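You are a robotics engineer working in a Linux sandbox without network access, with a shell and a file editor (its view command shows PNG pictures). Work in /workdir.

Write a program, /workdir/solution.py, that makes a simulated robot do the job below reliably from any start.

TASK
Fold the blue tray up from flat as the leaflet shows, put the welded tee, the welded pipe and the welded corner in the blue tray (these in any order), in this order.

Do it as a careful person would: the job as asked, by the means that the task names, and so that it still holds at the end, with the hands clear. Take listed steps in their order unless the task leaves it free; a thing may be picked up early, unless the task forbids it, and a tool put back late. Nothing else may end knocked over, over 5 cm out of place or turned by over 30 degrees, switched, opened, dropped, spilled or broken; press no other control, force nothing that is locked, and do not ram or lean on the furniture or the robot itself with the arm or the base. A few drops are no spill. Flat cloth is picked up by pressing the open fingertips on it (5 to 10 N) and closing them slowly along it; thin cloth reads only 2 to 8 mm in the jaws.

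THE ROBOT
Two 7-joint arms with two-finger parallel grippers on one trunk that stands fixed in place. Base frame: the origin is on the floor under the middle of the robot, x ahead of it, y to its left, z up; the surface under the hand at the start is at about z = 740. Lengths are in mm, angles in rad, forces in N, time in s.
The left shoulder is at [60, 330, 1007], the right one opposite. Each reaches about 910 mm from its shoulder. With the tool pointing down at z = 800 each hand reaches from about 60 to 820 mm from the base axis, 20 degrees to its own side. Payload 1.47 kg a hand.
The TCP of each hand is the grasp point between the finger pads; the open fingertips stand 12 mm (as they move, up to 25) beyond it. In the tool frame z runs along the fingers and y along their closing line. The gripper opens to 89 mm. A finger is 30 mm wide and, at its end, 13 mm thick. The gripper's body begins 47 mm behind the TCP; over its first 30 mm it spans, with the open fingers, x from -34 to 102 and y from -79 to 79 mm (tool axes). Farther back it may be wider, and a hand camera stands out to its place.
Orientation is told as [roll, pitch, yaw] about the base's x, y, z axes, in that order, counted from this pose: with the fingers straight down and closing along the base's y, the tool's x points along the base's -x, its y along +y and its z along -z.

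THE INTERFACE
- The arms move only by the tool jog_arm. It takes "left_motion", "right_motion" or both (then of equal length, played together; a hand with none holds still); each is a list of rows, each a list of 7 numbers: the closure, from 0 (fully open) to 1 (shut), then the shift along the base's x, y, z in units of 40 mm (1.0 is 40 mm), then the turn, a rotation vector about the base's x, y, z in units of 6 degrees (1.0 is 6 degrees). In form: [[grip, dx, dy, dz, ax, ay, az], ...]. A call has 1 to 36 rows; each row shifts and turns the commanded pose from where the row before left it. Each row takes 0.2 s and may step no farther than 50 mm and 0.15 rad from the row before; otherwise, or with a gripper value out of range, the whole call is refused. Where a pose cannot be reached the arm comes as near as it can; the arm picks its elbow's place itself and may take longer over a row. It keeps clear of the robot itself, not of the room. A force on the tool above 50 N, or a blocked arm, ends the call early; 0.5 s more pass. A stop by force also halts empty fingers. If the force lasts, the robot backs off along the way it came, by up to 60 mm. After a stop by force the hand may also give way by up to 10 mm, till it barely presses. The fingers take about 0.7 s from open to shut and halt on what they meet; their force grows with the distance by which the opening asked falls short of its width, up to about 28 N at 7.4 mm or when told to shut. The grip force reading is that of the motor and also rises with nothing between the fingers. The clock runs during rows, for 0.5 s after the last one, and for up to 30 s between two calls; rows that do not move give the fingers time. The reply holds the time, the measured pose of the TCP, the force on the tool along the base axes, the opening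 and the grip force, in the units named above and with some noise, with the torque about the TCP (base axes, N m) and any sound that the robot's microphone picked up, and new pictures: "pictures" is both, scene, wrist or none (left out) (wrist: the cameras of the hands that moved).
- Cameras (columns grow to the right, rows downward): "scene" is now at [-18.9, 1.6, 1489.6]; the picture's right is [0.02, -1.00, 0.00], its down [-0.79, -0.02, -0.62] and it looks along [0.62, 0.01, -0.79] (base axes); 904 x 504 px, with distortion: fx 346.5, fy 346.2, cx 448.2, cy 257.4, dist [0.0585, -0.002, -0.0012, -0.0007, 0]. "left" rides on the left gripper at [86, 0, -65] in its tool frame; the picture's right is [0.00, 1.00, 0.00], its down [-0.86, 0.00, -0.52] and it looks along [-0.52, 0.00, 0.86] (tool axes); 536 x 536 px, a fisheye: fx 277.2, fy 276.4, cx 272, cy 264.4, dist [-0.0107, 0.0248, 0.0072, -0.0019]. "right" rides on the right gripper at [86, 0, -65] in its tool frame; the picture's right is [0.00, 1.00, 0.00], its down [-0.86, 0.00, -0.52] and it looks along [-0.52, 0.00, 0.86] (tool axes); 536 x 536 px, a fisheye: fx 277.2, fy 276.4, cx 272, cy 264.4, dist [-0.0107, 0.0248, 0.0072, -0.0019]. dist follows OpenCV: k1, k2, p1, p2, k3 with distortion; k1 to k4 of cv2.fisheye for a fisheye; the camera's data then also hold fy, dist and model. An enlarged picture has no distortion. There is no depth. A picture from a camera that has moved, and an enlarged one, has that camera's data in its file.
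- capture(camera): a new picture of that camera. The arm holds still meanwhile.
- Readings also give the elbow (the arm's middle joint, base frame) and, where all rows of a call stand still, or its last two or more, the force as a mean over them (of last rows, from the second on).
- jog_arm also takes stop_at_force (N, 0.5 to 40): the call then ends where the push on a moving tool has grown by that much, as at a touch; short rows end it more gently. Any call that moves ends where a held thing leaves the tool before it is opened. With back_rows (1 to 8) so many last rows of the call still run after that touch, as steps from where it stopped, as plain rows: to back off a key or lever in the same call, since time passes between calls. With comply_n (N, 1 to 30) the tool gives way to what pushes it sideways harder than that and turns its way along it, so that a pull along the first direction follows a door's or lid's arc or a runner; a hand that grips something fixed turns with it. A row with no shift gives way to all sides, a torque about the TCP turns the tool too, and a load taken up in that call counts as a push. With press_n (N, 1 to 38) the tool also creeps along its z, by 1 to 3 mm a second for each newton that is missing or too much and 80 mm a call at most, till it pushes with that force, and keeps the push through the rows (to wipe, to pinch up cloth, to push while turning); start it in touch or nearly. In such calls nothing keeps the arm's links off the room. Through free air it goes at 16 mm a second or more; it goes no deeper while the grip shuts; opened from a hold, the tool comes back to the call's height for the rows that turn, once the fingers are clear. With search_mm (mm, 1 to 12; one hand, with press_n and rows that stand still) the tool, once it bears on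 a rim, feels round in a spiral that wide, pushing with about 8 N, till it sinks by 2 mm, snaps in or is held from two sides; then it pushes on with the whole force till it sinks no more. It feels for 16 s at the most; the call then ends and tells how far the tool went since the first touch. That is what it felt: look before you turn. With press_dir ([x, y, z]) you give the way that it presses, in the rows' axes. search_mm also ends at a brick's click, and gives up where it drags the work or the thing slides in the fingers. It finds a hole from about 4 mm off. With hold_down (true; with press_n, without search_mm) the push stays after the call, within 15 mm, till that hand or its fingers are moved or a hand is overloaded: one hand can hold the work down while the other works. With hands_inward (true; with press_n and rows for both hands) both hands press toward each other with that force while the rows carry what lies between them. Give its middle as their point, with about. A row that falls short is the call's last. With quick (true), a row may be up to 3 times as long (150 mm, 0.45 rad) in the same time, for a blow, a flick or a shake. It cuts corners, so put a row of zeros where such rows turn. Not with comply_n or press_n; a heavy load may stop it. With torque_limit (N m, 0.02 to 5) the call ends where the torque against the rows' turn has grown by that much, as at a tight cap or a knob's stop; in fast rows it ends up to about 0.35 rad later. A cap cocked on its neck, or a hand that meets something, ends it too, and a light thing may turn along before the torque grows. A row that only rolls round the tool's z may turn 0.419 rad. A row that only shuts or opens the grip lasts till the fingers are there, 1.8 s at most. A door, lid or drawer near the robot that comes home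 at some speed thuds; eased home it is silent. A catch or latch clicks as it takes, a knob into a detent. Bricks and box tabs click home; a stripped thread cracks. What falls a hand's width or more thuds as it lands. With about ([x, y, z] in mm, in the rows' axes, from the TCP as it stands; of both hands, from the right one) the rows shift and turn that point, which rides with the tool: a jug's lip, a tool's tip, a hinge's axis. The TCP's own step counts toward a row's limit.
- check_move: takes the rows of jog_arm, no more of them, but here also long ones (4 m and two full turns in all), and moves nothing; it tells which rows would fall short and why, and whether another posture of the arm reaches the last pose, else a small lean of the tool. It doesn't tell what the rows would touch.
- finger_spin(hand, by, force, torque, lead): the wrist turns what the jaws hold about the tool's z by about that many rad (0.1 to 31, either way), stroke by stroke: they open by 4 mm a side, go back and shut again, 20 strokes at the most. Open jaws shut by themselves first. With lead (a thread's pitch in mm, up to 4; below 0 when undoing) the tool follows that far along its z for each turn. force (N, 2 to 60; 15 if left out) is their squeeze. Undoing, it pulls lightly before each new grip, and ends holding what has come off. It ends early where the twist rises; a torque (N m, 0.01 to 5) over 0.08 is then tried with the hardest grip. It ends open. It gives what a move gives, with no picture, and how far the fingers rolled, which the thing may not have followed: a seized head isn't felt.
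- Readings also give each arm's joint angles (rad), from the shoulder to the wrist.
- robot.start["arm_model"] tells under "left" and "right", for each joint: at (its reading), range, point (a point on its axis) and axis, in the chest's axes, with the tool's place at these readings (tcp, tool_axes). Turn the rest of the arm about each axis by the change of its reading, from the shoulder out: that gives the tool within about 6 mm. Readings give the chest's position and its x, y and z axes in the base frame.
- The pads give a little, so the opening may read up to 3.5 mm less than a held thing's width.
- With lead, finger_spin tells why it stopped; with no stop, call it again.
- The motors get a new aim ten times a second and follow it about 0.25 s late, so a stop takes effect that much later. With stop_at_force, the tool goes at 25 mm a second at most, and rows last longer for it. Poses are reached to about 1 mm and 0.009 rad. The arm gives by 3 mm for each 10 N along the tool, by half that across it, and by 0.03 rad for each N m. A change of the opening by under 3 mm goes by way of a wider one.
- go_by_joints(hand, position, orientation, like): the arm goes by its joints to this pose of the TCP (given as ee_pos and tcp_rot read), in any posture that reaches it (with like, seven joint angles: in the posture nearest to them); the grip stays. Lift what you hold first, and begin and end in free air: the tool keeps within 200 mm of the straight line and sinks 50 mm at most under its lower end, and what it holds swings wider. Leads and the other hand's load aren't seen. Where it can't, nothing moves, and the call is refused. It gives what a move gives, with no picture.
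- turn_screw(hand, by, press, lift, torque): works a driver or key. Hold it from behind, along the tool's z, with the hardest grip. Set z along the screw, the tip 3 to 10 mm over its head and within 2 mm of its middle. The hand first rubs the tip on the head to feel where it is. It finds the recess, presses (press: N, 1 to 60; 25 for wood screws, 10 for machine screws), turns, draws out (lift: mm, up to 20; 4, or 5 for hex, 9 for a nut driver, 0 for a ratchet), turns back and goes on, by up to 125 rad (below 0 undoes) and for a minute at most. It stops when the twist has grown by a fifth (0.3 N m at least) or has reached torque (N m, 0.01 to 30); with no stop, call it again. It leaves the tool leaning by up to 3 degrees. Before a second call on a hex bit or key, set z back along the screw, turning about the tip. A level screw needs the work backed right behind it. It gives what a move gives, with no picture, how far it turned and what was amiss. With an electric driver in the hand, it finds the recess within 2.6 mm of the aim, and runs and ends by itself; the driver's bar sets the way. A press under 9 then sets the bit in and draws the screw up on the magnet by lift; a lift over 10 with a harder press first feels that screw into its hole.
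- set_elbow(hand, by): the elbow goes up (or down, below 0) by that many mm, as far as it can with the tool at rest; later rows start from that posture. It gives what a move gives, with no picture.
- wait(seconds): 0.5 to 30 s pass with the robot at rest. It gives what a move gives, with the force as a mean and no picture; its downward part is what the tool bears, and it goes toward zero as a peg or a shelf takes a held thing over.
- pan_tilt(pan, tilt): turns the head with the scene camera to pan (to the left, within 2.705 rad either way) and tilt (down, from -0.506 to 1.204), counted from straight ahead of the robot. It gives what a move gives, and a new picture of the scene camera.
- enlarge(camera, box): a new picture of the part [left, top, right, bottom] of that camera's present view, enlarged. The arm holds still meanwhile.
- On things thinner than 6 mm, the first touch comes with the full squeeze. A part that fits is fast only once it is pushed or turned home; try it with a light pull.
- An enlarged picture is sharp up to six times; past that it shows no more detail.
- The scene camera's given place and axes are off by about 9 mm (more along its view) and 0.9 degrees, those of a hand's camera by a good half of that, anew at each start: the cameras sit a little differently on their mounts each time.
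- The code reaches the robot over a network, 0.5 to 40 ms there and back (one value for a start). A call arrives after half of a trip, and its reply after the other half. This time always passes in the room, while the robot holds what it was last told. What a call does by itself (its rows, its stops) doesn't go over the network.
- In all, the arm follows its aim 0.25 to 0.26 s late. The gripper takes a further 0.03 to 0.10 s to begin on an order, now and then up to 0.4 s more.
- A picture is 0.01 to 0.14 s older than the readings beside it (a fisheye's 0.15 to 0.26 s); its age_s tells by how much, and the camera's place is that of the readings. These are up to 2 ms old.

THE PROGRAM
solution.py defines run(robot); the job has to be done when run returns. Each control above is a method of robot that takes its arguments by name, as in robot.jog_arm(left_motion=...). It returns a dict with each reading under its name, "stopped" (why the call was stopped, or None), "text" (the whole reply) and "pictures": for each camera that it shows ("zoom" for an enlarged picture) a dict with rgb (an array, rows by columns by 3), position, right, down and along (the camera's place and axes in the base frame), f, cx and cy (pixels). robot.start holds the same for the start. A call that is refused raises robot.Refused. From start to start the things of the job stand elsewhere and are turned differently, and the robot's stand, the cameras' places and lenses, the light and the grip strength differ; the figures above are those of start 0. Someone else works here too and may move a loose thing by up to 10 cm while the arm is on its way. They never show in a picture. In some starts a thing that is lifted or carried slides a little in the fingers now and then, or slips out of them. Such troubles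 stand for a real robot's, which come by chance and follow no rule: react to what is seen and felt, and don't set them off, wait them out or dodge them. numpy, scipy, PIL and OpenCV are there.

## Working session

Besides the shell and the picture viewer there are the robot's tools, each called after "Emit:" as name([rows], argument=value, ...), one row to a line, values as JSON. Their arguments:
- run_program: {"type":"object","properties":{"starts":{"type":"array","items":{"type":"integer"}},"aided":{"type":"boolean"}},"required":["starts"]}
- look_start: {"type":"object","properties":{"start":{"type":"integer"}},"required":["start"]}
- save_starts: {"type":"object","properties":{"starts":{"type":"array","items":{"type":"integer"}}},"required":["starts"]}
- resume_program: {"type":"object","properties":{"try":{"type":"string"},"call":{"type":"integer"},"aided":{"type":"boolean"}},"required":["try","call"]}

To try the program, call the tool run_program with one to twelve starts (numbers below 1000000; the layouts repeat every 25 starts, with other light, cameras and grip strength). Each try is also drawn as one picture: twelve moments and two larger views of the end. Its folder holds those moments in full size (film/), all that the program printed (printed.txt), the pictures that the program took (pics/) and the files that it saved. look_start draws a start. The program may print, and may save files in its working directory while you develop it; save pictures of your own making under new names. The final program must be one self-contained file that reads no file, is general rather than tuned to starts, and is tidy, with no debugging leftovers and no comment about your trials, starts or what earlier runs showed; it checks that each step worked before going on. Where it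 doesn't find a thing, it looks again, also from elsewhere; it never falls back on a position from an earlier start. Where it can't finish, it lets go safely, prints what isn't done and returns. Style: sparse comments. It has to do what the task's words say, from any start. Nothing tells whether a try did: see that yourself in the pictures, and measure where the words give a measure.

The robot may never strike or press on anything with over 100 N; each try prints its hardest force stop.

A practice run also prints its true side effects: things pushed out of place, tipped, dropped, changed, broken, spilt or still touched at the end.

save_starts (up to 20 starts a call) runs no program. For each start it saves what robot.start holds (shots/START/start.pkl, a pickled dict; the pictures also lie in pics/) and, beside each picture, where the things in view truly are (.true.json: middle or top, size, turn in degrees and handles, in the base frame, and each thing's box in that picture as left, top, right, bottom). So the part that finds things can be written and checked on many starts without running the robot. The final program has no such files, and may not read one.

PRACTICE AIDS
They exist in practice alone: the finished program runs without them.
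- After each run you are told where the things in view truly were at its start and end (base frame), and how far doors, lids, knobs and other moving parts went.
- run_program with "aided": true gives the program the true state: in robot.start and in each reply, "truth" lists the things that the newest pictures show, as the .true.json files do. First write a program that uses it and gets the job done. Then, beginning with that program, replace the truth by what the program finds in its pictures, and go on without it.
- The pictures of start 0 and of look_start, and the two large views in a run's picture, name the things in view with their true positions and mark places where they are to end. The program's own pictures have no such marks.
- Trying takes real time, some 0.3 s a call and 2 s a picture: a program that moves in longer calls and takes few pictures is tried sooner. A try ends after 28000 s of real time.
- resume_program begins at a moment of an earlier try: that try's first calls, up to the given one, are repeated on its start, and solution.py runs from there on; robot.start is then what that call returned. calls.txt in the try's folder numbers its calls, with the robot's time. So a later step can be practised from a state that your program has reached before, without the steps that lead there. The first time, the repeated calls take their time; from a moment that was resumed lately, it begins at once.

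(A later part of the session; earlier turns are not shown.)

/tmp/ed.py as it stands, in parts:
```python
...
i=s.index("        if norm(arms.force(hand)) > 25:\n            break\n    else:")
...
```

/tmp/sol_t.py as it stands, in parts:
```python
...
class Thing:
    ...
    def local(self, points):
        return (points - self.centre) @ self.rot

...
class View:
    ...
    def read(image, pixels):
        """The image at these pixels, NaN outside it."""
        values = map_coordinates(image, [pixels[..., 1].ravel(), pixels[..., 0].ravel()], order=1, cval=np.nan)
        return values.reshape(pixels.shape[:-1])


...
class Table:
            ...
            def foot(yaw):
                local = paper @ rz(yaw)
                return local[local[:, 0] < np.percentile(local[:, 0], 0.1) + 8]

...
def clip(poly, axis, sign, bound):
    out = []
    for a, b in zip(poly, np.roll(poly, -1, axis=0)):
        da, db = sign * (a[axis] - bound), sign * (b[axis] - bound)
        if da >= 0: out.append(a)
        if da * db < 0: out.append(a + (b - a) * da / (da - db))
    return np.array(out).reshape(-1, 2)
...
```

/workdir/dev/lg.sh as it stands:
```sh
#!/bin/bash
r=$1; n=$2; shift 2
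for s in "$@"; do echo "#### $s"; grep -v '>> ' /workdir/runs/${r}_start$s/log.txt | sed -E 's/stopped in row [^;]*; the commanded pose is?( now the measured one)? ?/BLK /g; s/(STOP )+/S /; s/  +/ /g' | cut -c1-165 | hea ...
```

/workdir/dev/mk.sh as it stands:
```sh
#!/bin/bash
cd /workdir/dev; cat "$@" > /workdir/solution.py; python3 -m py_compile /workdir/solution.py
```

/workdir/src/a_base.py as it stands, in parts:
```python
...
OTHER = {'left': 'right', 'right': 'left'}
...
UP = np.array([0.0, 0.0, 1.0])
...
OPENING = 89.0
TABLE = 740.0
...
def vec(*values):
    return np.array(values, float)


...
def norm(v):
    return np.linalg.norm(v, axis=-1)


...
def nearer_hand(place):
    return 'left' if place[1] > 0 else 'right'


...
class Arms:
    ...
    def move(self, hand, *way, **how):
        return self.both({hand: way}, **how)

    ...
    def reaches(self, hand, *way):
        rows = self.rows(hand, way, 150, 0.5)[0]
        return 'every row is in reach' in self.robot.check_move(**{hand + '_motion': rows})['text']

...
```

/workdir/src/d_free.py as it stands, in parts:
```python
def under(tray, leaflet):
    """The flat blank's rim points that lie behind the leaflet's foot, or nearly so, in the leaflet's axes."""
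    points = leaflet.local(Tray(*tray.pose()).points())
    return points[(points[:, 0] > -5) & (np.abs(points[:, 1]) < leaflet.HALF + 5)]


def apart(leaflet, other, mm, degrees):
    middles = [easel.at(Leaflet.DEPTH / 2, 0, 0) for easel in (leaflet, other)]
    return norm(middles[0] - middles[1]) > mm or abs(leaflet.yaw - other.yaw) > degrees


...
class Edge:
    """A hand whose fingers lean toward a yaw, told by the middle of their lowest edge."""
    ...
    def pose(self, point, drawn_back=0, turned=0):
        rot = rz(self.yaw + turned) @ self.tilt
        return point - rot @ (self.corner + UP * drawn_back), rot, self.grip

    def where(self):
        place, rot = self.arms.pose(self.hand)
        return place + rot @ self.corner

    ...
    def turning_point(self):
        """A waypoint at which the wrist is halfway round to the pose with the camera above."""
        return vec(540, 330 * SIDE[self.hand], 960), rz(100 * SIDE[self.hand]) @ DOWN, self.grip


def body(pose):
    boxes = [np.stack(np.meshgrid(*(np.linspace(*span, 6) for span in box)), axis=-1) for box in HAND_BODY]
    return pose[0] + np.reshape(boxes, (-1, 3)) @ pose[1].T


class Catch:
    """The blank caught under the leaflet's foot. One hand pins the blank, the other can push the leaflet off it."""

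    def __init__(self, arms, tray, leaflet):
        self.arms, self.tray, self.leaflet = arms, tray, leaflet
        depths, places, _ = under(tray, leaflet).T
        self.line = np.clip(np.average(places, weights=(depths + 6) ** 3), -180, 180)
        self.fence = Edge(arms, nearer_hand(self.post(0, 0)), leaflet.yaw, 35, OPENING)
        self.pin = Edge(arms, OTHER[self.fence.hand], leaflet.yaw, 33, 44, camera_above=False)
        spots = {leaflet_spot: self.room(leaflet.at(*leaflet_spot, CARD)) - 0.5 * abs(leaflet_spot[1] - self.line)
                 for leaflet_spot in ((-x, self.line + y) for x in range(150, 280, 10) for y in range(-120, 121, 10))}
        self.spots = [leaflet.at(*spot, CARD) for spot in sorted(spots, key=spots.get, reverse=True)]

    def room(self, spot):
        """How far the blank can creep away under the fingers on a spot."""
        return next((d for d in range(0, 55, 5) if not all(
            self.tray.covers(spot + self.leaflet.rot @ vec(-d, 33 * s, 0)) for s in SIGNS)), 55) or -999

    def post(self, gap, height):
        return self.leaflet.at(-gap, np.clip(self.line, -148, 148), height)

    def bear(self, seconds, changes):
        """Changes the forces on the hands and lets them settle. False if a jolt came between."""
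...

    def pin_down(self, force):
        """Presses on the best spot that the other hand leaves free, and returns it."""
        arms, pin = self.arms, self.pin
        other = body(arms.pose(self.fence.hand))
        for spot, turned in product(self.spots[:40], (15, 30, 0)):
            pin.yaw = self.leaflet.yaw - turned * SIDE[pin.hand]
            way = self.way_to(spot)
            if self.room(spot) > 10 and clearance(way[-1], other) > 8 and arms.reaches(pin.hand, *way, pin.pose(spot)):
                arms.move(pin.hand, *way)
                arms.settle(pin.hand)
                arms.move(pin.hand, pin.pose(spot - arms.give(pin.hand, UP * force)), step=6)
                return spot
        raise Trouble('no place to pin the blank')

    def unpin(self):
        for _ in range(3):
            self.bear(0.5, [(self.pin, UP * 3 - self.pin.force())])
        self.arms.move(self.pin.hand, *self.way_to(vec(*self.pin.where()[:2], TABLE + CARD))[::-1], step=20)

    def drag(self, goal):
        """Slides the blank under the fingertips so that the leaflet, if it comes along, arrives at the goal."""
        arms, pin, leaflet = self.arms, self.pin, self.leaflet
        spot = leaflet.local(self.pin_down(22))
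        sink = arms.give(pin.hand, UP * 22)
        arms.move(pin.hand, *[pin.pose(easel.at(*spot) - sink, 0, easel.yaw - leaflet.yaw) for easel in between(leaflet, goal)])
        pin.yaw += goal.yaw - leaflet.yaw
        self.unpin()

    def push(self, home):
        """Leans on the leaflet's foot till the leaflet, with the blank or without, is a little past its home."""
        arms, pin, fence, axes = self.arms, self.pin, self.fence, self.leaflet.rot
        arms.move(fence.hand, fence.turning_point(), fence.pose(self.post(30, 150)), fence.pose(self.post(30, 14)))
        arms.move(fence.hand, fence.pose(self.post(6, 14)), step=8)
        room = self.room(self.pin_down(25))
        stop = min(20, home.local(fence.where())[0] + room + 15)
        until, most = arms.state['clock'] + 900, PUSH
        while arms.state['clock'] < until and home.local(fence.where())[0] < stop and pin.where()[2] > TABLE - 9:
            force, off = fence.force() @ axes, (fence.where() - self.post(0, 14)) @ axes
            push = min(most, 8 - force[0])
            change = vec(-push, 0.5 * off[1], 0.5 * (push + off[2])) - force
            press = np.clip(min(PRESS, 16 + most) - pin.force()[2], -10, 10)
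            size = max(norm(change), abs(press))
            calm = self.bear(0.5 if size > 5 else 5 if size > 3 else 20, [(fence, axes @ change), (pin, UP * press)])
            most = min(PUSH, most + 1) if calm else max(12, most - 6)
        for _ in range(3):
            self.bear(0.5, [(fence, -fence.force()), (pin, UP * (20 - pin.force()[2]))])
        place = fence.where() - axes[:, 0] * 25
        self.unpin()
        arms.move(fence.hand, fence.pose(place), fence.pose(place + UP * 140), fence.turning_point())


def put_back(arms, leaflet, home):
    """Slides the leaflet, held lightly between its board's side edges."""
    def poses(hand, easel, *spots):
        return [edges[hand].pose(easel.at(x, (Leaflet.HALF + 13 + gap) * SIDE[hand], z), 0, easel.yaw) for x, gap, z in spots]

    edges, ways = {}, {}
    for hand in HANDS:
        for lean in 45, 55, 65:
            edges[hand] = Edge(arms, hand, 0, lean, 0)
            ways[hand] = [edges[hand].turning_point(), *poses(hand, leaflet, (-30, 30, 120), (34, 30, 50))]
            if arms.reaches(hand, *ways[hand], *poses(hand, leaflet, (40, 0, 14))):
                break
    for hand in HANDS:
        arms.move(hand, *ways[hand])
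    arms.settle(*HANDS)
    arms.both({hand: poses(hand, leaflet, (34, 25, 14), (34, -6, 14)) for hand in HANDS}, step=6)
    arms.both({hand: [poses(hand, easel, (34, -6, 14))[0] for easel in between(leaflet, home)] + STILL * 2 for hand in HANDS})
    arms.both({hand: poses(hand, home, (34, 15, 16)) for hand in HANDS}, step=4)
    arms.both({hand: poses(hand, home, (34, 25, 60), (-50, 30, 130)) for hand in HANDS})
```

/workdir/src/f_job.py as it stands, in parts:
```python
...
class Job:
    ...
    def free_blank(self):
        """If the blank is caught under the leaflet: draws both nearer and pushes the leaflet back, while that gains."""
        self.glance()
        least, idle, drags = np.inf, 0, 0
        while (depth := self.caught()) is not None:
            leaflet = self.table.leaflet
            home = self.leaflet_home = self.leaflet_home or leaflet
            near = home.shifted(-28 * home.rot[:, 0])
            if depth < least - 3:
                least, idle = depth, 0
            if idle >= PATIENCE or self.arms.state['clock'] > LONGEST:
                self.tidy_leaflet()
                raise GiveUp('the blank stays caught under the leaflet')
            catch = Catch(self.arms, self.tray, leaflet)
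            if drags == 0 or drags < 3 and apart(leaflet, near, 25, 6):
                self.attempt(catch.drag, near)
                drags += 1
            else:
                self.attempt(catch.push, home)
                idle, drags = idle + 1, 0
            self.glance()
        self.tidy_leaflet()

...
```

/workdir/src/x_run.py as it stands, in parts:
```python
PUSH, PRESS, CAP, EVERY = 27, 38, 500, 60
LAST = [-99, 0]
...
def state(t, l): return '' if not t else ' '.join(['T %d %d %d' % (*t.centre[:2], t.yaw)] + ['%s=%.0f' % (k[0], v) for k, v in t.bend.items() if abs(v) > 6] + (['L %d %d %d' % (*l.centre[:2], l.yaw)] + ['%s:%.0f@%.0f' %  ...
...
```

```bash
cd /workdir; cat src/a_base.py; sed -n 1,140p src/b_tray.py
```

```text
"""Folds the blue tray from its flat blank and puts the three welded parts in it."""
import copy
import re
from collections import Counter
from contextlib import suppress
from functools import partial
from itertools import product

import cv2
import numpy as np
from scipy.ndimage import map_coordinates
from scipy.optimize import least_squares
from scipy.spatial.transform import Rotation

HANDS = ('left', 'right')
OTHER = {'left': 'right', 'right': 'left'}
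SIDE = {'left': 1, 'right': -1}
DOWN = np.diag([-1.0, 1.0, -1.0])
UP = np.array([0.0, 0.0, 1.0])
STILL = [(None, None, None)]
OPENING = 89.0
TABLE = 740.0
REST = {hand: np.array([440.0, 460.0 * side, 1000.0]) for hand, side in SIDE.items()}
POSTURE = [-1.6, 0.6, 1.6, 2.1, -0.5, 1.2, -2.4]
HAND_BODY = [[(-8, 8), (-81, 81), (-100, -36)], [(-38, 38), (-50, 50), (-260, -47)], [(68, 104), (-16, 16), (-104, -60)],
             [(25, 70), (-6, 6), (-130, -90)], [(-67, -30), (-22, 22), (-145, -95)]]
JOINT_GIVE = np.array([0.5, 0.74, 1.66, 2.08, 5.5, 1.77, 0.0]) * 1e-6


class Trouble(Exception):
    """A step went wrong; the hands have to be freed before anything else is tried."""


class GiveUp(Exception):
    """The job cannot be finished."""


def vec(*values):
    return np.array(values, float)


def sin(degrees):
    return np.sin(np.radians(degrees))


def cos(degrees):
    return np.cos(np.radians(degrees))


def turn(rotvec):
    return Rotation.from_rotvec(rotvec).as_matrix()


def rx(degrees):
    return turn([np.radians(degrees), 0, 0])


def ry(degrees):
    return turn([0, np.radians(degrees), 0])


def rz(degrees):
    return turn([0, 0, np.radians(degrees)])


def wrap(degrees, period=360):
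    return (degrees + period / 2) % period - period / 2


def norm(v):
    return np.linalg.norm(v, axis=-1)


def closure(width):
    return float(np.clip(1 - width / OPENING, 0, 1))


def finger_length(grip):
    """How far the fingertips stand beyond the TCP."""
    return np.interp(grip, [0, 0.125, 0.25, 0.375, 0.5, 0.75, 1], [12.4, 16.3, 19.5, 22, 23.9, 25.3, 24.5])


def tip_at(point, rot, grip, finger=0):
    """The waypoint that puts one finger's inner tip edge (0: the middle between both) at a point."""
    return point - rot @ vec(0, finger * OPENING / 2 * (1 - grip), finger_length(grip)), rot, grip


def shoulder(hand):
    return vec(60, 330 * SIDE[hand], TABLE)


def nearer_hand(place):
    return 'left' if place[1] > 0 else 'right'


def heading(way):
    return np.degrees(np.arctan2(way[1], way[0]))


def wrist_yaw(hand, place, line):
    """The yaw, within the wrist's range at that place, that makes the fingers close along a heading."""
    return wrap(line + 90 - (middle := heading(place - shoulder(hand)) + 100 * SIDE[hand]), 180) + middle


def clearance(pose, points):
    """How far a hand in that pose stays from the points, and all but its fingers from the table."""
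    place, rot, grip = pose
    half = OPENING / 2 * (1 - grip)
    boxes = np.array([[(-15, 15), (-half - 13, half + 13), (-5, finger_length(grip))],
                      [(-12, 12), (-half - 30, half + 30), (-47, -5)], *HAND_BODY])
    local = ((points - place) @ rot)[:, None]
    gap = norm(np.maximum(np.maximum(boxes[..., 0] - local, local - boxes[..., 1]), 0)).min(initial=99)
    return min(gap, place[2] - TABLE + (boxes[2:] * rot[2][:, None]).min(axis=2).sum(axis=1).min())


class Arms:
    """Keeps the readings and the commanded poses, and turns waypoints (place, axes, closure) into rows."""

    def __init__(self, robot):
        self.robot = robot
        self.state = dict(robot.start)
        self.aim = {h: self.pose(h) for h in HANDS}
        self.grip = {h: closure(self.width(h)) for h in HANDS}
        self.clicks = 0

    def call(self, control, **args):
        try:
            reply = getattr(self.robot, control)(**args)
        except self.robot.Refused as refusal:
            self.aim.update({h: self.pose(h) for h in HANDS})
            raise Trouble(f'{control} was refused: {refusal}') from refusal
        self.state.update(reply)
        self.clicks += sum(line.count('click') for line in reply['text'].split('\n') if line.startswith('heard'))
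        return reply

    def pose(self, hand):
        rot = Rotation.from_euler('xyz', self.state[hand + '_tcp_rot']).as_matrix() @ DOWN
        return vec(*self.state[hand + '_ee_pos']), rot

    def force(self, hand):
        return vec(*self.state[hand + '_contact_force'])

    def width(self, hand):
        return self.state[hand + '_gripper_width']

    def joints(self, hand):
        """Point and axis of every joint, from the shoulder out, and the fingertip, in the chest's axes."""
        model = self.state['arm_model'][hand]
        rot, shift, joints = np.eye(3), np.zeros(3), []
        for point, axis, at, now in zip(model['point'], model['axis'], model['at'], self.state[hand + '_joint angles']):
            point, axis = rot @ point + shift, rot @ axis
            joints.append((point, axis))
            step = turn(axis * (now - at))
            rot, shift = step @ rot, step @ (shift - point) + point
        along = rot @ model['tool_axes'][2]
        return joints, rot @ model['tcp'] + shift + 24 * along, along

    def give(self, hand, force):
        """How far the fingertip yields to a force on it."""
        joints, tip, along = self.joints(hand)
        jacobian = np.array([np.cross(axis, tip - point) for point, axis in joints]).T
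        return (jacobian * JOINT_GIVE @ jacobian.T + 0.16 * np.outer(along, along) + 0.04 * np.eye(3)) @ force

    def rows(self, hand, way, step, swing):
        (place, rot), grip = self.aim[hand], self.grip[hand]
        rows = []
        for to_place, to_rot, to_grip in way:
            to_place = place if to_place is None else to_place
            to_rot = rot if to_rot is None else to_rot
            grip = grip if to_grip is None else to_grip
            shift, angle = to_place - place, Rotation.from_matrix(to_rot @ rot.T).as_rotvec()
            count = int(max(1, np.ceil(max(norm(shift) / step, norm(angle) / swing))))
            rows += [[float(v) for v in (grip, *shift / count / 40, *np.degrees(angle) / count / 6)]] * count
            place, rot = to_place, to_rot
        return rows, (place, rot), grip

    def both(self, ways, step=40, swing=0.14, carrying=False):
        """Plays the hands' waypoints together. False if a carried thing left the fingers."""
        plans = {h: self.rows(h, way, step, swing) for h, way in ways.items()}
        count = max(len(rows) for rows, _, _ in plans.values())
        for hand, (rows, self.aim[hand], self.grip[hand]) in plans.items():
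            rows += [[self.grip[hand], 0, 0, 0, 0, 0, 0]] * (count - len(rows))
        for first in range(0, count, 36):
            reply = self.call('jog_arm', **{h + '_motion': plan[0][first:first + 36] for h, plan in plans.items()})
            short = [float(mm) + 60 * float(rad) for mm, rad in re.findall(r'short by ([\d.]+) mm and ([\d.]+) rad', reply['text'])]
            stopped = reply['stopped'] or ('out of reach' if max(short, default=0) > 6 else None)
            if not stopped:
                continue
            self.aim.update({h: self.pose(h) for h in plans})
            if 'left the tool' not in stopped:
                raise Trouble(stopped)
            if carrying:
                return False
            return self.both({h: [(*plan[1], plan[2])] for h, plan in plans.items()}, step, swing)
        return True

    def move(self, hand, *way, **how):
        return self.both({hand: way}, **how)

    def feel(self, hand, place, force):
        """Goes toward a place till something is touched. Returns how far short of it the hand stopped."""
        rows, self.aim[hand], _ = self.rows(hand, [(place, None, None)], 5, 1)
        reply = self.call('jog_arm', stop_at_force=force, **{hand + '_motion': rows})
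        if reply['stopped']:
            self.aim[hand] = self.pose(hand)
        return norm(self.aim[hand][0] - place)

    def reaches(self, hand, *way):
        rows = self.rows(hand, way, 150, 0.5)[0]
        return 'every row is in reach' in self.robot.check_move(**{hand + '_motion': rows})['text']

    def settle(self, *hands):
        """In free air: takes the poses that the hands really have as the commanded ones."""
        self.both({h: STILL * 2 for h in hands})
        self.aim.update({h: self.pose(h) for h in hands})

    def unwind(self, hand, place, rot):
        """Goes to a pose in free air by the joints, into the arm's usual posture."""
        angles = Rotation.from_matrix(rot @ DOWN).as_euler('xyz')
        self.call('go_by_joints', hand=hand, position=place.tolist(), orientation=angles.tolist(), like=POSTURE)
        self.settle(hand)

    def rest(self, *hands):
        """Puts hands out to the sides, where their cameras look at the middle of the table."""
        for again in range(4):
            for hand in hands:
                side, here = SIDE[hand], self.pose(hand)[0]
                if norm(here - REST[hand]) < 5:
                    continue
                with suppress(Trouble):
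                    if here[2] < 1000 or again:
                        upright = rz(60 * again * side) @ DOWN if again else None
                        self.move(hand, (vec(*here[:2], max(here[2], 900)), None, None), (vec(480, 300 * side, 980), upright, 0))
                with suppress(Trouble):
                    self.unwind(hand, REST[hand], rx(-40 * side) @ rz(15 * side) @ DOWN)
        if any(norm(self.pose(hand)[0] - REST[hand]) > 30 for hand in hands):
            raise GiveUp('an arm finds no way back')

    def withdraw(self):
        """Opens the fingers a little and takes both hands straight up, whatever they were doing."""
        for hand in HANDS:
            for _ in range(4):
                place, rot = self.aim[hand] = self.pose(hand)
                if place[2] > TABLE + 125:
                    break
                with suppress(Trouble):
                    self.move(hand, (None, None, closure(self.width(hand) + 14)), *STILL * 2)
                    self.move(hand, (vec(*place[:2], TABLE + 140), None, None), step=15)


# The blank, in its own axes: x across the tray, y along it. Sides (x) and ends (y) are told by their sign.
HALF_WIDTH, HALF_LENGTH, CARD = 66.5, 108.0, 3.0
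WALL, OUTER, STRIP, INNER = 63.0, 63.5, 7.0, 60.5
EAR_HINGE = 105.0
WALL_EDGE = HALF_WIDTH + WALL
FLAP_EDGE = HALF_LENGTH + OUTER + STRIP + INNER
SIGNS = (1, -1)
CREASES = ([('wall', s) for s in SIGNS] + [('ear', s, e) for s in SIGNS for e in SIGNS]
           + [(name, e) for name in ('outer', 'strip', 'inner') for e in SIGNS])


class Thing:
    """Something that lies on the table at x and y, turned by yaw degrees."""

    def __init__(self, x, y, yaw):
        self.centre, self.yaw, self.rot = vec(x, y, TABLE), yaw, rz(yaw)

    def at(self, x, y, z):
        return self.centre + self.rot @ vec(x, y, z)

    def local(self, points):
        return (points - self.centre) @ self.rot

    def moved(self, x, y, yaw):
        other = copy.copy(self)
        Thing.__init__(other, x, y, yaw)
        return other

    def pose(self):
        return vec(*self.centre[:2], self.yaw)

    def shifted(self, shift):
        return self.moved(*(self.pose() + shift))


class Tray(Thing):
    """The blank, with how far each crease is bent, in degrees."""
    colour, radius = 'blue', 150

    def __init__(self, x, y, yaw, bend=None):
        super().__init__(x, y, yaw)
        self.bend = bend or dict.fromkeys(CREASES, 0.0)

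    def flap(self, end):
        """The slope of the inner wall: 0 when flat, 270 when it hangs down inside."""
        return sum(self.bend[name, end] for name in ('outer', 'strip', 'inner'))

    def hidden(self):
        """The creases that are rolled into an end wall; only then does it stay upright."""
        return [c for c in CREASES if c[0] in ('ear', 'strip', 'inner') and self.bend['outer', c[-1]] > 80]

    def bent(self, bend):
        return Tray(*self.centre[:2], self.yaw, {**self.bend, **bend})

    def panels(self):
        """Each panel's origin and its axes: along its crease, away from it, and out of its inner face."""
        x, y, z = self.rot.T

        def hinged(origin, along, out, normal, angle):
            c, s = cos(angle), sin(angle)
            return origin, np.array([along, out * c + normal * s, normal * c - out * s])

        middle = self.centre + z * CARD / 2
        frames = {('floor',): (middle, self.rot.T)}
        for s in SIGNS:
            origin, axes = frames['wall', s] = hinged(middle + s * HALF_WIDTH * x, y, s * x, z, self.bend['wall', s])
            for e in SIGNS:
                frames['ear', s, e] = hinged(origin + e * EAR_HINGE * y, axes[1], e * y, axes[2], self.bend['ear', s, e])
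            origin, axes = middle, np.array([x, s * y, z])
            for name, length in (('outer', HALF_LENGTH), ('strip', OUTER), ('inner', STRIP)):
                origin, axes = frames[name, s] = hinged(origin + length * axes[1], *axes, self.bend[name, s])
        return frames

    def solids(self):
        return [origin + OUTLINES[name[0]] @ axes[:2] for name, (origin, axes) in self.panels().items()]

    def covers(self, point):
        """Whether a point lies well within the flat blank."""
        x, y = np.abs(self.local(point)[:2])
        return (x < WALL_EDGE - 12 and y < 155) or (x < 52 and y < FLAP_EDGE - 12)

    def points(self):
        return np.vstack([origin + RIMS[name[0]][:, :2] @ axes[:2] for name, (origin, axes) in self.panels().items()])


def rim(corners, spacing=6):
    """Points along a polygon's sides, each with the way that its side runs."""
    corners = np.array(corners, float)
    points = []
    for start, stop in zip(corners, np.roll(corners, -1, axis=0)):
        count = int(norm(stop - start) / spacing)
        points += [[*(start + (stop - start) * (i + 0.5) / count), *(stop - start) / norm(stop - start)]
                   for i in range(count)]
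    return np.array(points)


def rectangle(x0, y0, x1, y1):
    return [(x0, y0), (x1, y0), (x1, y1), (x0, y1)]


OUTLINES = {'floor': rectangle(-HALF_WIDTH, -HALF_LENGTH, HALF_WIDTH, HALF_LENGTH),
            'wall': rectangle(-106.3, -1.5, 106.3, WALL),
            'ear': [(3.8, -1.5), (60.9, -1.5), (58.3, 37.5), (45, 62.2), (7.1, 62.2), (3.8, 58.1)],
            'outer': rectangle(-67.3, -1.5, 67.3, OUTER + 1.3),
            'strip': rectangle(-63.3, -1.5, 63.3, STRIP + 1.5),
            'inner': [(-63.3, 0), (63.3, 0), (60, INNER), (-60, INNER)]}
RIMS = {name: rim(corners) for name, corners in OUTLINES.items()}
RIMS['floor'] = np.vstack([rim(rectangle(35.5 * s - 14, 101.5 * e - 2.4, 35.5 * s + 14, 101.5 * e + 2.4)[::-1])
                           for s in SIGNS for e in SIGNS])


# Each part is a prism: its length, the convex pieces of its profile, and the rolls in which it can lie (None: on end).
PRISMS = {'tee': (56, [rectangle(-20, -18, 20, -12), rectangle(-3, -12, 3, 18)], (0, 119.5, None)),
          'pipe': (40, [[(16.2 * cos(a), 16.2 * sin(a)) for a in range(0, 360, 20)]], (None, 0)),
          'corner': (36, [rectangle(-20, -20, 20, -14), rectangle(-20, -14, -14, 20)], (None, 0, 225))}
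LEAVES = {'tee': [(0, 6, 0, 6)], 'corner': [(9, -17, 90, 6), (-17, 9, 0, 6)],
          'pipe': [(0, 0, yaw, 32) for yaw in range(0, 180, 30)]}


class Part(Thing):
    colour, radius = 'steel', 25

    def __init__(self, name, roll, x, y, yaw):
        super().__init__(x, y, yaw)
        self.name, self.roll = name, roll
        self.length, profile, rolls = PRISMS[name]
        self.usual = roll == rolls[0]
        lie = np.eye(3) if roll is None else rx(90) @ rz(roll)
        pieces = [np.array([(*corner, z) for corner in piece for z in (-self.length / 2, self.length / 2)]) @ lie.T
                  for piece in profile]
        low, high = np.vstack(pieces).min(axis=0), np.vstack(pieces).max(axis=0)
        self.pieces = [piece - ((low[0] + high[0]) / 2, 0, low[2]) for piece in pieces]
        self.height = high[2] - low[2]

    def solids(self):
        return [self.centre + piece @ self.rot.T for piece in self.pieces]

    def points(self):
```

```bash
cd /workdir; dev/lg.sh 090 200 22 | awk 'NR%2==1' | cut -c1-150 | head -30; dev/lg.sh 090 200 18 | awk 'NR%2==1' | cut -c1-150 | head -24; dev/lg.sh 087 14 9 22; dev/lg.sh 084 10 17 19 21 22 8
```

```text
#### 22
25 t=42 s0.7 H [-2 2 2] [12 5 12] dy2 F [ -3 131 14] [-11 1 5] e10 T 597 35 -53 
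87 t=297 s1.0 H [-7 3 1] [30 8 20] dy0 F [ -9 121 12] [-26 -9 12] e-2 T 571 22 -59 
125 t=546 s1.0 H [-6 2 1] [31 8 19] dy1 F [-10 121 12] [-26 -11 12] e-3 T 560 22 -61 
== 181 t=655 T 575 35 -59 L 796 -39 6 i:30@157 | true T 575 25 -60
231 t=840 s1.0 H [-6 2 1] [32 6 19] dy1 F [-11 130 9] [-28 -7 7] e8 T 576 28 -66 
263 t=1091 s1.0 H [-7 2 1] [30 6 20] dy1 F [-12 130 9] [-30 -6 9] e3 T 570 30 -67 
297 t=1348 s1.0 H [-8 3 1] [31 5 21] dy0 F [-12 130 9] [-31 -6 10] e1 T 568 32 -68 
327 t=1592 s1.0 H [-7 2 1] [32 4 20] dy1 F [-13 130 10] [-32 -6 11] e4 T 565 34 -69 end slack 0 run 36/110 edge 98
377 t=1684 s1.0 H [-2 2 1] [31 0 22] dy1 F [ -8 136 11] [-28 -1 14] e8 T 576 44 -72 
409 t=1935 s1.0 H [-2 3 1] [30 0 21] dy1 F [ -9 135 11] [-29 -2 12] e10 T 570 46 -74 
445 t=2198 s1.0 H [-4 2 1] [32 -1 20] dy1 F [ -8 135 11] [-32 -2 14] e12 T 567 48 -74 
477 t=2438 s1.0 H [-3 3 1] [32 0 21] dy1 F [-10 135 11] [-32 -1 13] e12 T 566 49 -75 
== 512 t=2576 T 569 53 -74 inner=-16 L 823 -71 11 i:17@170 | true T 565 49 -75
#### 18
24 t=36 s0.7 H [-1 2 2] [18 4 9] dy0 F [ -6 138 15] [-16 1 9] e16 T 556 49 -60 
64 t=301 s1.0 H [-7 2 0] [32 1 20] dy1 F [ -8 136 13] [-31 -2 17] e20 T 553 46 -62 
98 t=547 s1.0 H [-7 6 0] [29 -1 20] dy7 F [ -9 136 12] [-30 0 18] e2 T 552 48 -62 
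139 t=698 s1.0 H [-56 82 0] [15 -5 23] dy24 F [-11 150 12] [-16 0 8] e-17 T 559 57 -61 L 725 -127 5 w:0@123 e:48@170 o:36@204 s:33@210 end slack 7 run
== 160 t=721 T 560 69 -63 L 722 -120 4 e:49@169 o:37@204 s:37@209 | true T 562 65 -63
204 t=924 s1.0 H [-6 3 0] [30 -1 20] dy1 F [ -9 136 13] [-30 -1 13] e20 T 562 71 -63 
236 t=1165 s1.0 H [-9 2 0] [31 -1 19] dy0 F [-10 136 10] [-30 -1 13] e18 T 556 73 -61 
290 t=1411 s1.0 H [-9 2 0] [31 -1 19] dy1 F [ 23 146 13] [-29 -2 13] e27 T 507 96 -54 L 726 -130 18 w:2@194 e:37@206 
326 t=1660 s1.0 H [-9 3 -1] [32 0 20] dy1 F [ 20 146 14] [-33 -1 17] e33 T 502 101 -53 L 739 -128 22 w:2@206 e:12@209 
== 347 t=1685 T 529 115 -50 L 763 -105 20 e:14@208 | true T 529 113 -50
411 t=1876 s1.0 H [-10 2 0] [ 37 -13 16] dy1 F [ -6 150 17] [-35 9 28] e29 T 537 129 -55 L 777 -105 23 w:1@208 e:9@209 
462 t=2006 s1.0 H [-8 2 0] [ 5 -4 15] dy-0 F [-33 138 15] [0 0 0] e6 T 485 157 -58 L 797 -89 20 end slack 47 run 49/110 edge 25
#### 9
 cal {'scene': [0.36, 0.91, 0.29, 0.38, -8.19, -8.66], 'left': [0.29, -0.26, -0.22, -3.01, 2.98, -8.32], 'right': [-0.18, -0.11, -1.66, -6.44, -0.49, 4.12]}
== 11 t=15 T 562 163 -44 ear=-17 L 750 97 5 e:16@94 i:38@192 | true T 564 167 -44
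 slots [ 4.6 -105.2] -0.4
 slots [ 7.1 -106.2] -0.4
 slots [ 7.6 -106.2] -0.4
24 t=47 s0.7 H [-3 2 1] [ 9 4 16] dy-0 F [-19 45 11] [-12 0 5] T 562 154 -44 L 750 86 6 e:19@100 i:41@193
40 t=143 s1.0 H [-8 2 0] [29 1 20] dy2 F [-27 37 14] [-24 -3 7] T 547 152 -47 L 742 76 7 e:16@99 i:43@191
56 t=256 s1.0 H [-7 2 0] [23 -1 26] dy3 F [-25 37 13] [-22 -6 7] T 530 151 -54 L 749 66 14 e:4@96 i:51@184
72 t=332 s1.0 H [-7 2 0] [22 -1 23] dy2 F [-23 41 8] [-17 -5 3] T 503 152 -60 L 765 64 25 i:42@179
 S 85 in row 1 (right hand): the held thing left the tool
 cal {'scene': [-0.32, 0.41, 0.74, -2.37, -3.3, -7.74], 'left': [0.72, 0.57, -0.19, -1.83, 1.88, -3.26], 'right': [0.58, 0.07, -0.76, -2.22, 3.23, -0.18]}
== 101 t=383 T 463 168 -49 L 655 350 -36 f:43@-187 w:104@-194 e:107@-144 o:58@-133 s:55@-98 i:65@-64 | true T 459 177 -49
tug: the leaflet is out of reach
 cal {'scene': [-0.33, 0.38, 0.73, -2.69, -3.05, -7.63], 'left': [0.75, 0.64, -0.23, -1.43, 1.66, -3.01], 'right': [0.53, 0.06, -0.82, -2.73, 3.59, 0.11]}
#### 22
 cal {'scene': [0.07, 1.38, -1.09, 1.05, -7.53, -4.7], 'left': [-0.26, -1.38, 0.12, -1.83, 3.46, -5.64], 'right': [-1.32, -0.87, -0.97, -0.83, -1.69, -4.05]}
== 11 t=15 T 588 38 -49 L 783 -12 7 e:13@67 i:45@175 | true T 590 28 -50
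 slots [ -5.5 -100.2] 0.8
 slots [ -3.9 -102.7] 0.4
 slots [ -3.4 -102.7] 0.4
24 t=44 s0.7 H [-3 -2 2] [ 9 0 17] dy2 F [-22 47 9] [-16 1 5] T 579 21 -52 L 777 -39 8 e:12@75 i:48@174
40 t=84 s1.0 H [-7 2 1] [28 -2 23] dy2 F [-28 39 10] [-23 -2 7] T 562 20 -57 L 773 -52 9 e:1@71 i:46@173
56 t=178 s1.0 H [-8 3 1] [27 1 24] dy1 F [-30 35 9] [-24 -6 6] T 542 21 -62 L 779 -66 15 i:40@173
72 t=273 s1.0 H [-8 2 0] [28 1 23] dy1 F [-30 35 8] [-24 -5 5] T 527 21 -65 L 787 -70 20 i:30@172
 S 85 in row 3 (right hand): the held thing left the tool
 cal {'scene': [-0.98, 0.5, -0.19, -4.22, 1.49, -1.26], 'left': [0.32, 0.07, 0.35, 3.11, 0.36, 5.22], 'right': [-0.18, -0.36, 0.34, 4.11, 5.03, -10.81]}
== 103 t=367 T 506 45 -56 L 808 15 43 i:41@169 | true T 500 44 -57
 slots [ -6.5 -90.7] -0.3
 slots [ -7. -88.7] -0.3
#### 17
7 t=13 l [440.2 459.7 260.3] [0 0 1] r [ 439.9 -460.1 259.9] [ 0 1 -1] | T 648 -38 2
9 t=14 l [440.2 459.8 260.3] [0 1 0] r [ 439.9 -460.1 259.9] [0 0 1] | T 648 -38 2
12 t=46 l [440.2 459.7 260.3] [-1 0 1] r [ 439.9 -460.1 259.9] [ 0 0 -1] | T 648 -38 2
15 t=78 l [440.2 459.7 260.3] [-1 0 0] r [ 439.9 -460.1 259.9] [0 1 0] | T 648 -37 2
18 t=109 l [440.2 459.7 260.3] [0 0 0] r [ 439.9 -460.1 259.9] [0 1 1] | T 648 -37 2
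#### 19
7 t=13 l [440.2 459.9 259.8] [1 0 0] r [ 439.8 -459.6 260.1] [0 0 0] | T 665 -17 2
9 t=14 l [440.2 459.9 259.8] [0 0 0] r [ 439.8 -459.6 260.1] [ 0 0 -1] | T 665 -17 2
12 t=46 l [440.2 459.9 259.8] [0 0 0] r [ 439.8 -459.6 260.1] [0 0 0] | T 665 -17 2
15 t=78 l [440.2 459.9 259.8] [ 0 -1 0] r [ 439.8 -459.6 260.1] [0 0 0] | T 665 -17 2
18 t=109 l [440.3 459.9 259.8] [0 0 0] r [ 439.8 -459.6 260.1] [0 0 0] | T 665 -17 2
#### 21
6 t=9 l [440.1 459.9 260.1] [0 0 0] r [ 439.9 -460. 260.3] [0 0 0] | T 600 113 -70 L 743 -13 -2 | e11:49 o1:38 s1:43 i1:97
8 t=11 l [440.1 459.9 260.1] [ 0 0 -1] r [ 439.9 -460. 260.3] [0 0 0] | T 600 113 -70 L 743 -13 -2 | e11:49 o1:38 s1:43 i1:97
11 t=42 l [440.1 459.9 260.1] [-1 0 -1] r [ 439.9 -460.1 260.3] [ 0 -1 0] | T 600 114 -70 L 743 -13 -2 | e11:49 o1:38 s1:43 i1:97
14 t=74 l [440.1 459.9 260.1] [0 1 0] r [ 439.9 -460.1 260.3] [0 0 0] | T 600 114 -69 L 743 -13 -2 | w1:1 e11:50 o1:38 s1:43 i1:96
17 t=106 l [440.1 459.9 260.1] [0 1 0] r [ 439.9 -460. 260.3] [ 0 0 -1] | T 600 115 -69 L 743 -13 -2 | w1:1 e11:50 o1:38 s1:43 i1:96
#### 22
7 t=15 l [439.8 460. 259.8] [0 0 0] r [ 440. -460.2 260.2] [0 0 0] | T 592 26 -49
9 t=16 l [439.8 460. 259.8] [1 1 0] r [ 440. -460.2 260.2] [0 0 0] | T 592 26 -50
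12 t=48 l [439.8 460. 259.8] [0 0 0] r [ 440. -460.2 260.2] [0 0 0] | T 588 33 -52
15 t=80 l [439.8 460. 259.8] [ 0 -1 1] r [ 440. -460.2 260.2] [0 1 0] | T 592 31 -52
18 t=111 l [439.8 460. 259.8] [-1 0 0] r [ 440. -460.2 260.2] [0 0 1] | T 600 20 -51
#### 8
6 t=12 l [440.4 460.1 260.1] [ 0 0 -1] r [ 440. -459.9 259.7] [0 0 0] | T 580 92 62
8 t=13 l [440.4 460.1 260.1] [ 0 0 -1] r [ 440. -459.9 259.7] [ 1 0 -1] | T 579 92 62
11 t=45 l [440.4 460.1 260.1] [0 1 0] r [ 440. -459.9 259.7] [0 1 1] | T 550 86 62
14 t=77 l [440.4 460.1 260.1] [1 0 0] r [ 440. -459.9 259.7] [0 0 1] | T 522 84 61
17 t=108 l [440.4 460.1 260.1] [-1 0 1] r [ 440. -459.8 259.7] [0 1 0] | T 492 81 61
```

```bash
cd /workdir; python3 -c "
import cv2, numpy as np
a=cv2.imread('runs/095_start54/shot_86_sunk.png'); b=cv2.imread('runs/095_start54/sunk_hand.png')
f=lambda i: cv2.resize(i,None,None,480/i.shape[0],480/i.shape[0],cv2.INTER_AREA)
cv2.imwrite('/tmp/a.png',np.hstack([f(a),f(b)]))"; sed -n 76,100p runs/095_start54/trace.txt | cut -c1-200; sed -n 140,200p src/b_tray.py
```

```text
102 jog_ l [527.1  23.5 101.9] [ 0.8 -0.3  0.9] w43.9 r [753.9 -68.5  37.7] [ 0.2  0.4 -0.2] w89.1 | [-0.2  0.5  0.9  2.2 -1.4  0.6 -1.4] [ 0.   1.   0.4  1.5 -0.7  0.2  0.3]
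103 jog_ l [526.8  23.3 102. ] [ 0.7 -0.5  0.1] w43.9 r [ 539.4 -330.3  219.5] [-0.3 -1.3  0.1] w89.1 | [-0.2  0.5  0.9  2.2 -1.4  0.6 -1.4] [-1.3  0.1  1.3  2.  -0.1  1.1 -1.3]
104 jog_ l [478.6 301.5 235.8] [-0.1 -0.4 -0.1] w89.0 r [ 539.5 -329.4  219.6] [ 0.5  0.5 -0.3] w89.1 | [ 0.1 -0.5 -0.1  2.7 -0.1  0.3 -3. ] [-1.3  0.1  1.3  2.  -0.2  1.1 -1.3]
105 go_b l [439.4 460.5 260.4] [-0.2  0.   0.6] w88.4 r [ 539.5 -329.2  219.6] [-0.5  0.6 -1. ] w89.1 | [-1.9  1.2  1.8  2.  -0.4  1.5 -2.8] [-1.3  0.1  1.3  2.  -0.2  1.1 -1.3]
106 jog_ l [439.5 460.  260.3] [ 0.4 -0.3 -0.2] w88.9 r [ 539.4 -329.5  219.6] [ 0.1 -0.6  0. ] w89.1 | [-1.9  1.2  1.8  2.  -0.4  1.5 -2.8] [-1.3  0.1  1.3  2.  -0.2  1.1 -1.3]
107 jog_ l [439.3 460.3 260.3] [ 0.3 -0.4 -0.5] w88.5 r [ 479.  -298.1  239.9] [-0.6  1.5 -0.8] w89.1 | [-1.9  1.2  1.8  2.  -0.4  1.5 -2.8] [-1.1 -0.4  1.   2.2  0.4  1.2 -1.6]
108 go_b l [439.6 460.  259.8] [ 0.  -0.9  0.6] w88.5 r [ 439.8 -460.   260.4] [-0.2 -0.9 -0.5] w89.1 | [-1.9  1.2  1.8  2.  -0.4  1.5 -2.8] [-1.9  1.2  1.8  2.  -0.4  1.5 -2.8]
109 jog_ l [439.6 460.  259.8] [-0.3  0.4 -1. ] w88.5 r [ 439.8 -460.   260.3] [-1.3 -0.5 -0.4] w89.1 | [-1.9  1.2  1.8  2.  -0.4  1.5 -2.8] [-1.9  1.2  1.8  2.  -0.4  1.5 -2.8]
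116 jog_ l [ 605.6 -130.4   51.9] [0.6 0.4 1.7] w43.7 r [ 439.9 -459.9  260.2] [ 0.6 -0.1  0.3] w89.1 | [ 0.4  1.   0.7  1.3 -1.4  1.1 -1.4] [-1.9  1.2  1.8  2.  -0.4  1.5 -2.8]
117 jog_ l [ 604.7 -130.5   51.3] [ 0.3 -0.7  0.3] w43.7 r [ 439.9 -460.   260.3] [-0.1  0.5  0.1] w89.1 | [ 0.4  1.   0.7  1.3 -1.4  1.1 -1.4] [-1.9  1.2  1.8  2.  -0.4  1.5 -2.8]
118 jog_ l [ 610.1 -128.6   30.3] [-8.8  1.7 26.1] w46.1 r [ 439.  -459.9  260.5] [-0.5 -0.8 -0.1] w89.1 | [ 0.4  1.1  0.7  1.3 -1.4  1.  -1.4] [-1.9  1.2  1.8  2.  -0.4  1.5 -2.8]
119 jog_ l [573.9 -42.8  29.9] [ 5.2 -6.5 20.4] w46.6 r [ 439.4 -460.   260.3] [ 0.5 -0.6 -0.3] w89.1 | [ 0.1  0.8  0.7  1.8 -1.6  0.7 -1.3] [-1.9  1.2  1.8  2.  -0.4  1.5 -2.8]
120 jog_ l [574.7 -42.   30.3] [-3.2 -0.2 20.4] w45.8 r [ 439.3 -459.9  260.4] [ 0.3 -0.2  0.2] w89.1 | [ 0.1  0.8  0.7  1.8 -1.6  0.7 -1.4] [-1.9  1.2  1.8  2.  -0.4  1.5 -2.8]
121 wait l [575.2 -41.6  30.5] [ 1.4  2.  14.7] w44.8 r [ 439.4 -460.   260.3] [-0.6  0.5 -2.2] w89.1 | [ 0.1  0.8  0.7  1.8 -1.6  0.7 -1.4] [-1.9  1.2  1.8  2.  -0.4  1.5 -2.8]
122 jog_ l [576.9 -39.8  30.1] [-0.4  0.6 -0.4] w59.2 r [ 439.9 -460.1  260.1] [0.4 0.  0.1] w89.1 | [ 0.1  0.8  0.7  1.8 -1.6  0.7 -1.4] [-1.9  1.2  1.8  2.  -0.4  1.5 -2.8]
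123 jog_ l [574.6 -41.4  31.4] [-1.  -0.5  1.3] w44.3 r [ 439.8 -460.1  260.1] [ 0.6 -0.7 -0.2] w89.1 | [ 0.1  0.8  0.7  1.8 -1.6  0.7 -1.4] [-1.9  1.2  1.8  2.  -0.4  1.5 -2.8]
124 wait l [574.7 -39.8  31.4] [0.2 0.8 3.8] w44.3 r [ 439.8 -460.1  260.1] [-0.5  0.1 -0.4] w89.1 | [ 0.1  0.8  0.7  1.8 -1.6  0.7 -1.4] [-1.9  1.2  1.8  2.  -0.4  1.5 -2.8]
125 jog_ l [576.1 -40.1  31.1] [ 0.4 -0.1  1.4] w44.3 r [ 439.7 -460.1  260.1] [-0.3 -0.2 -0.3] w89.1 | [ 0.1  0.8  0.7  1.8 -1.6  0.7 -1.4] [-1.9  1.2  1.8  2.  -0.4  1.5 -2.8]
126 wait l [575.1 -40.2  31. ] [-0.7 -0.8  3.5] w44.3 r [ 439.6 -460.   260.2] [-0.6  0.   0.2] w89.1 | [ 0.1  0.8  0.7  1.8 -1.6  0.7 -1.4] [-1.9  1.2  1.8  2.  -0.4  1.5 -2.8]
127 jog_ l [525.6  83.  107.1] [-0.8 -0.4  0.7] w44.2 r [ 439.9 -460.1  260.1] [-0.2 -0.4 -0.1] w89.1 | [-0.3  0.3  0.8  2.3 -1.4  0.4 -1.5] [-1.9  1.2  1.8  2.  -0.4  1.5 -2.8]
128 jog_ l [480.5 300.5 240.9] [0.4 0.5 0.6] w88.4 r [ 440.  -460.1  260. ] [1.  0.3 0.3] w89.1 | [ 0.2 -0.5 -0.2  2.7 -0.2  0.4 -3. ] [-1.9  1.2  1.8  2.  -0.4  1.5 -2.8]
129 go_b l [439.8 460.3 260.4] [ 0.7 -1.   0.4] w89.1 r [ 439.9 -460.   260. ] [-0.9  0.1 -0.5] w89.1 | [-1.9  1.1  1.8  2.  -0.4  1.5 -2.8] [-1.9  1.2  1.8  2.  -0.4  1.5 -2.8]
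130 jog_ l [440.  460.1 260.3] [0.2 0.3 0. ] w89.1 r [ 439.8 -460.1  260.1] [-0.5 -0.2  0.1] w89.1 | [-1.9  1.1  1.8  2.  -0.4  1.5 -2.8] [-1.9  1.2  1.8  2.  -0.4  1.5 -2.8]
137 jog_ l [607.3 -75.1  52.6] [ 0.4 -0.6  0.2] w44.1 r [ 439.8 -460.   260.1] [ 0.4 -0.3  0. ] w89.1 | [ 0.2  0.9  0.8  1.6 -1.5  1.  -1.4] [-1.9  1.2  1.8  2.  -0.4  1.5 -2.8]
138 jog_ l [607.4 -74.6  52.4] [ 0.1 -1.2 -0.3] w44.1 r [ 439.9 -460.1  260.1] [-0.2  0.3  0.5] w89.1 | [ 0.2  0.9  0.8  1.6 -1.5  1.  -1.4] [-1.9  1.2  1.8  2.  -0.4  1.5 -2.8]
    def points(self):
        shares = np.linspace(0, 1, 5)[:, None, None, None]
        return np.vstack([(shares * s + (1 - shares) * s[:, None]).reshape(-1, 3) for s in self.solids()])

    def grasps(self):
        """Where the fingertips may close on it: the point between them, the heading of their line, the width."""
        if self.roll is None:
            return [(self.at(x, y, self.height - 25), self.yaw + yaw, width) for x, y, yaw, width in LEAVES[self.name]]
        by_ends = self.at(0, 0, 4), self.yaw + 90, self.length
        if self.name == 'corner' and self.roll == 0:
            by_ends = self.at(-8, 0, 4), *by_ends[1:]
        if self.name == 'corner':
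            return [by_ends]
        if self.name == 'pipe':
            return [(self.at(0, 0, 5), self.yaw, 32), by_ends]
        return [(self.at(0, 0, 13), self.yaw, 6), by_ends] if self.usual else [by_ends]


class Leaflet(Thing):
    """An easel, told by the middle of its foot. Its board leans back along its x."""
    HALF, DEPTH, SLOPE, LEAN = 210, 193, 297, 27

    def points(self):
        return np.array([self.at(up * sin(self.LEAN), y, up * cos(self.LEAN))
                         for up in np.linspace(0, self.SLOPE, 20) for y in np.linspace(-self.HALF, self.HALF, 29)])

    def solids(self):
        base = [self.at(self.DEPTH, s * self.HALF, 0) for s in SIGNS]
        return [np.vstack([self.points()[[0, 28, -29, -1]], base])]
```

View /tmp/a.png

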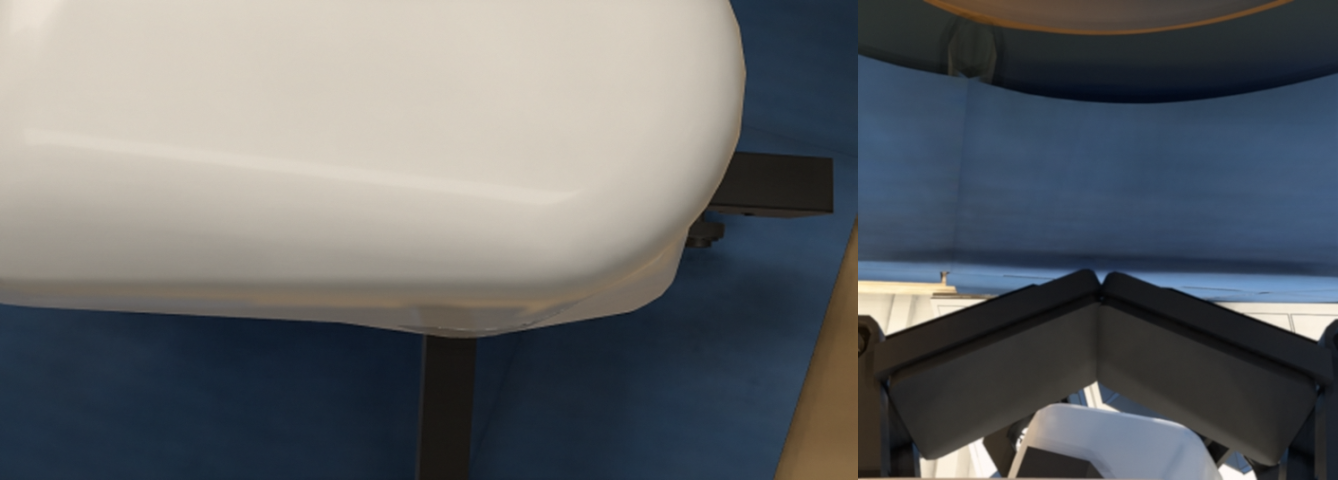

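```bash
cd /workdir; cp src/d_free.py dev/d_free_095.py; python3 - <<'E'
import re
p='src/d_free.py'; s=open(p).read()
s=s.replace('''class Catch:
    """The blank caught under the leaflet's foot. One hand pins the blank, the other can push the leaflet off it."""

    def __init__(self, arms, tray, leaflet):
        self.arms, self.tray, self.leaflet = arms, tray, leaflet
        depths, places, _ = under(tray, leaflet).T
        self.line = np.clip(np.average(places, weights=(depths + 6) ** 3), -180, 180)
        self.fence = Edge(arms, nearer_hand(self.post(0, 0)), leaflet.yaw, 35, OPENING)
        self.pin = Edge(arms, OTHER[self.fence.hand], leaflet.yaw, 33, 44, camera_above=False)
''','''class Catch:
    """The blank caught under the leaflet's foot. One hand pins the blank, the other can push the leaflet off it."""
    PUSH, PRESS = 27, 38

    def __init__(self, arms, tray, leaflet):
        self.arms, self.tray, self.leaflet = arms, tray, leaflet
        depths, places, _ = under(tray, leaflet).T
        self.depth, self.line = depths.max(), np.clip(np.average(places, weights=(depths + 6) ** 3), -180, 180)
        self.fence = Edge(arms, nearer_hand(self.post(0, 0)), leaflet.yaw, 35, OPENING)
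        self.pin = None
''')
s=s.replace('''    def pin_down(self, force):
        """Presses on the best spot that the other hand leaves free, and returns it."""
        arms, pin = self.arms, self.pin
        other = body(arms.pose(self.fence.hand))
''','''    def pin_down(self, force, width):
        """Presses on the best spot that the other hand leaves free, and returns it."""
        pin = self.pin = Edge(self.arms, OTHER[self.fence.hand], 0, 33, width, camera_above=False)
        arms, other = self.arms, body(self.arms.pose(self.fence.hand))
''')
s=s.replace('''        arms, pin, leaflet = self.arms, self.pin, self.leaflet
        spot = leaflet.local(self.pin_down(22))
        sink''','''        spot = self.leaflet.local(self.pin_down(22, 44))
        arms, pin, leaflet = self.arms, self.pin, self.leaflet
        sink''')
a=s.index('    def push(self, home):'); b=s.index('def put_back')
s=s[:a]+'''    def approach(self):
        fence = self.fence
        return fence.turning_point(), fence.pose(self.post(30, 150)), fence.pose(self.post(30, 14))

    def in_reach(self):
        return self.arms.reaches(self.fence.hand, *self.approach(), self.fence.pose(self.post(-self.depth - 20, 14)))

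    def push(self, home):
        """Leans on the leaflet's foot till the leaflet, with the blank or without, is a little past its home."""
        arms, fence, axes = self.arms, self.fence, self.leaflet.rot
        arms.move(fence.hand, *self.approach())
        arms.move(fence.hand, fence.pose(self.post(6, 14)), step=8)
        # Open fingers fold inward under this load; shut ones prop each other.
        self.pin_down(25, 0)
        pin, travel = self.pin, 30 + np.clip(self.leaflet.local(home.centre)[0], 0, max(self.depth, 0))
        until, most = arms.state['clock'] + 900, self.PUSH
        while arms.state['clock'] < until and pin.where()[2] > TABLE - 9:
            force, off = fence.force() @ axes, (fence.where() - self.post(0, 14)) @ axes
            if off[0] > travel:
                break
            push = min(most, 10 - force[0])
            change = vec(-push, 0.5 * off[1], 0.5 * (push + off[2])) - force
            press = np.clip(min(self.PRESS, 16 + most) - pin.force()[2], -10, 10)
            size = max(norm(change), abs(press))
            calm = self.bear(0.5 if size > 5 else 5 if size > 3 else 20, [(fence, axes @ change), (pin, UP * press)])
            most = min(self.PUSH, most + 1) if calm else max(12, most - 6)
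        for _ in range(3):
            self.bear(0.5, [(fence, -fence.force()), (pin, UP * (20 - pin.force()[2]))])
        place = fence.where() - axes[:, 0] * 25
        self.unpin()
        arms.move(fence.hand, fence.pose(place), fence.pose(place + UP * 140), fence.turning_point())


'''+s[b:]
open(p,'w').write(s)
p='src/f_job.py'; s=open(p).read()
s=s.replace('''            if drags == 0 or drags < 3 and apart(leaflet, near, 25, 6):
''','''            roomy = leaflet.local(home.centre)[0] > min(depth - 17, 8) and not apart(leaflet, home, 45, 15)
            if drags < 2 and not (roomy and catch.in_reach()):
''')
open(p,'w').write(s)
p='src/x_run.py'; s=open(p).read()
s=s.replace('PUSH, PRESS, CAP, EVERY = 27, 38, 500, 60','CAP, EVERY = 350, 20')
open(p,'w').write(s)
E
cd src; cat dev.sh mk.sh; ./dev.sh; cd ..; python3 dev/mock.py 095_start54 90 8
```

```text
#!/bin/bash
cd /workdir/src; ./mk.sh a_base.py b_tray.py c_see.py c_eyes.py d_fold.py d_free.py e_parts.py f_job.py z_dbg.py y_truth.py x_job.py x_jam.py x_run.py
#!/bin/bash
cd /workdir/src; cat "$@" > /workdir/solution.py; python3 -m py_compile /workdir/solution.py

    self.arms.both({edge.hand: edge.corrected(change) for edge, change in changes}, step=4)
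    ~~~~~~~~~~~~~~^^^^^^^^^^^^^^^^^^^^^^^^^^^^^^^^^^^^^^^^^^^^^^^^^^^^^^^^^^^^^^^^^^^^^^^^^
  File "solution.py", line 1628, in _both2
    if worst<3: raise RuntimeError('hands would meet')
                ^^^^^^^^^^^^^^^^^^^^^^^^^^^^^^^^^^^^^^
RuntimeError: hands would meet
```

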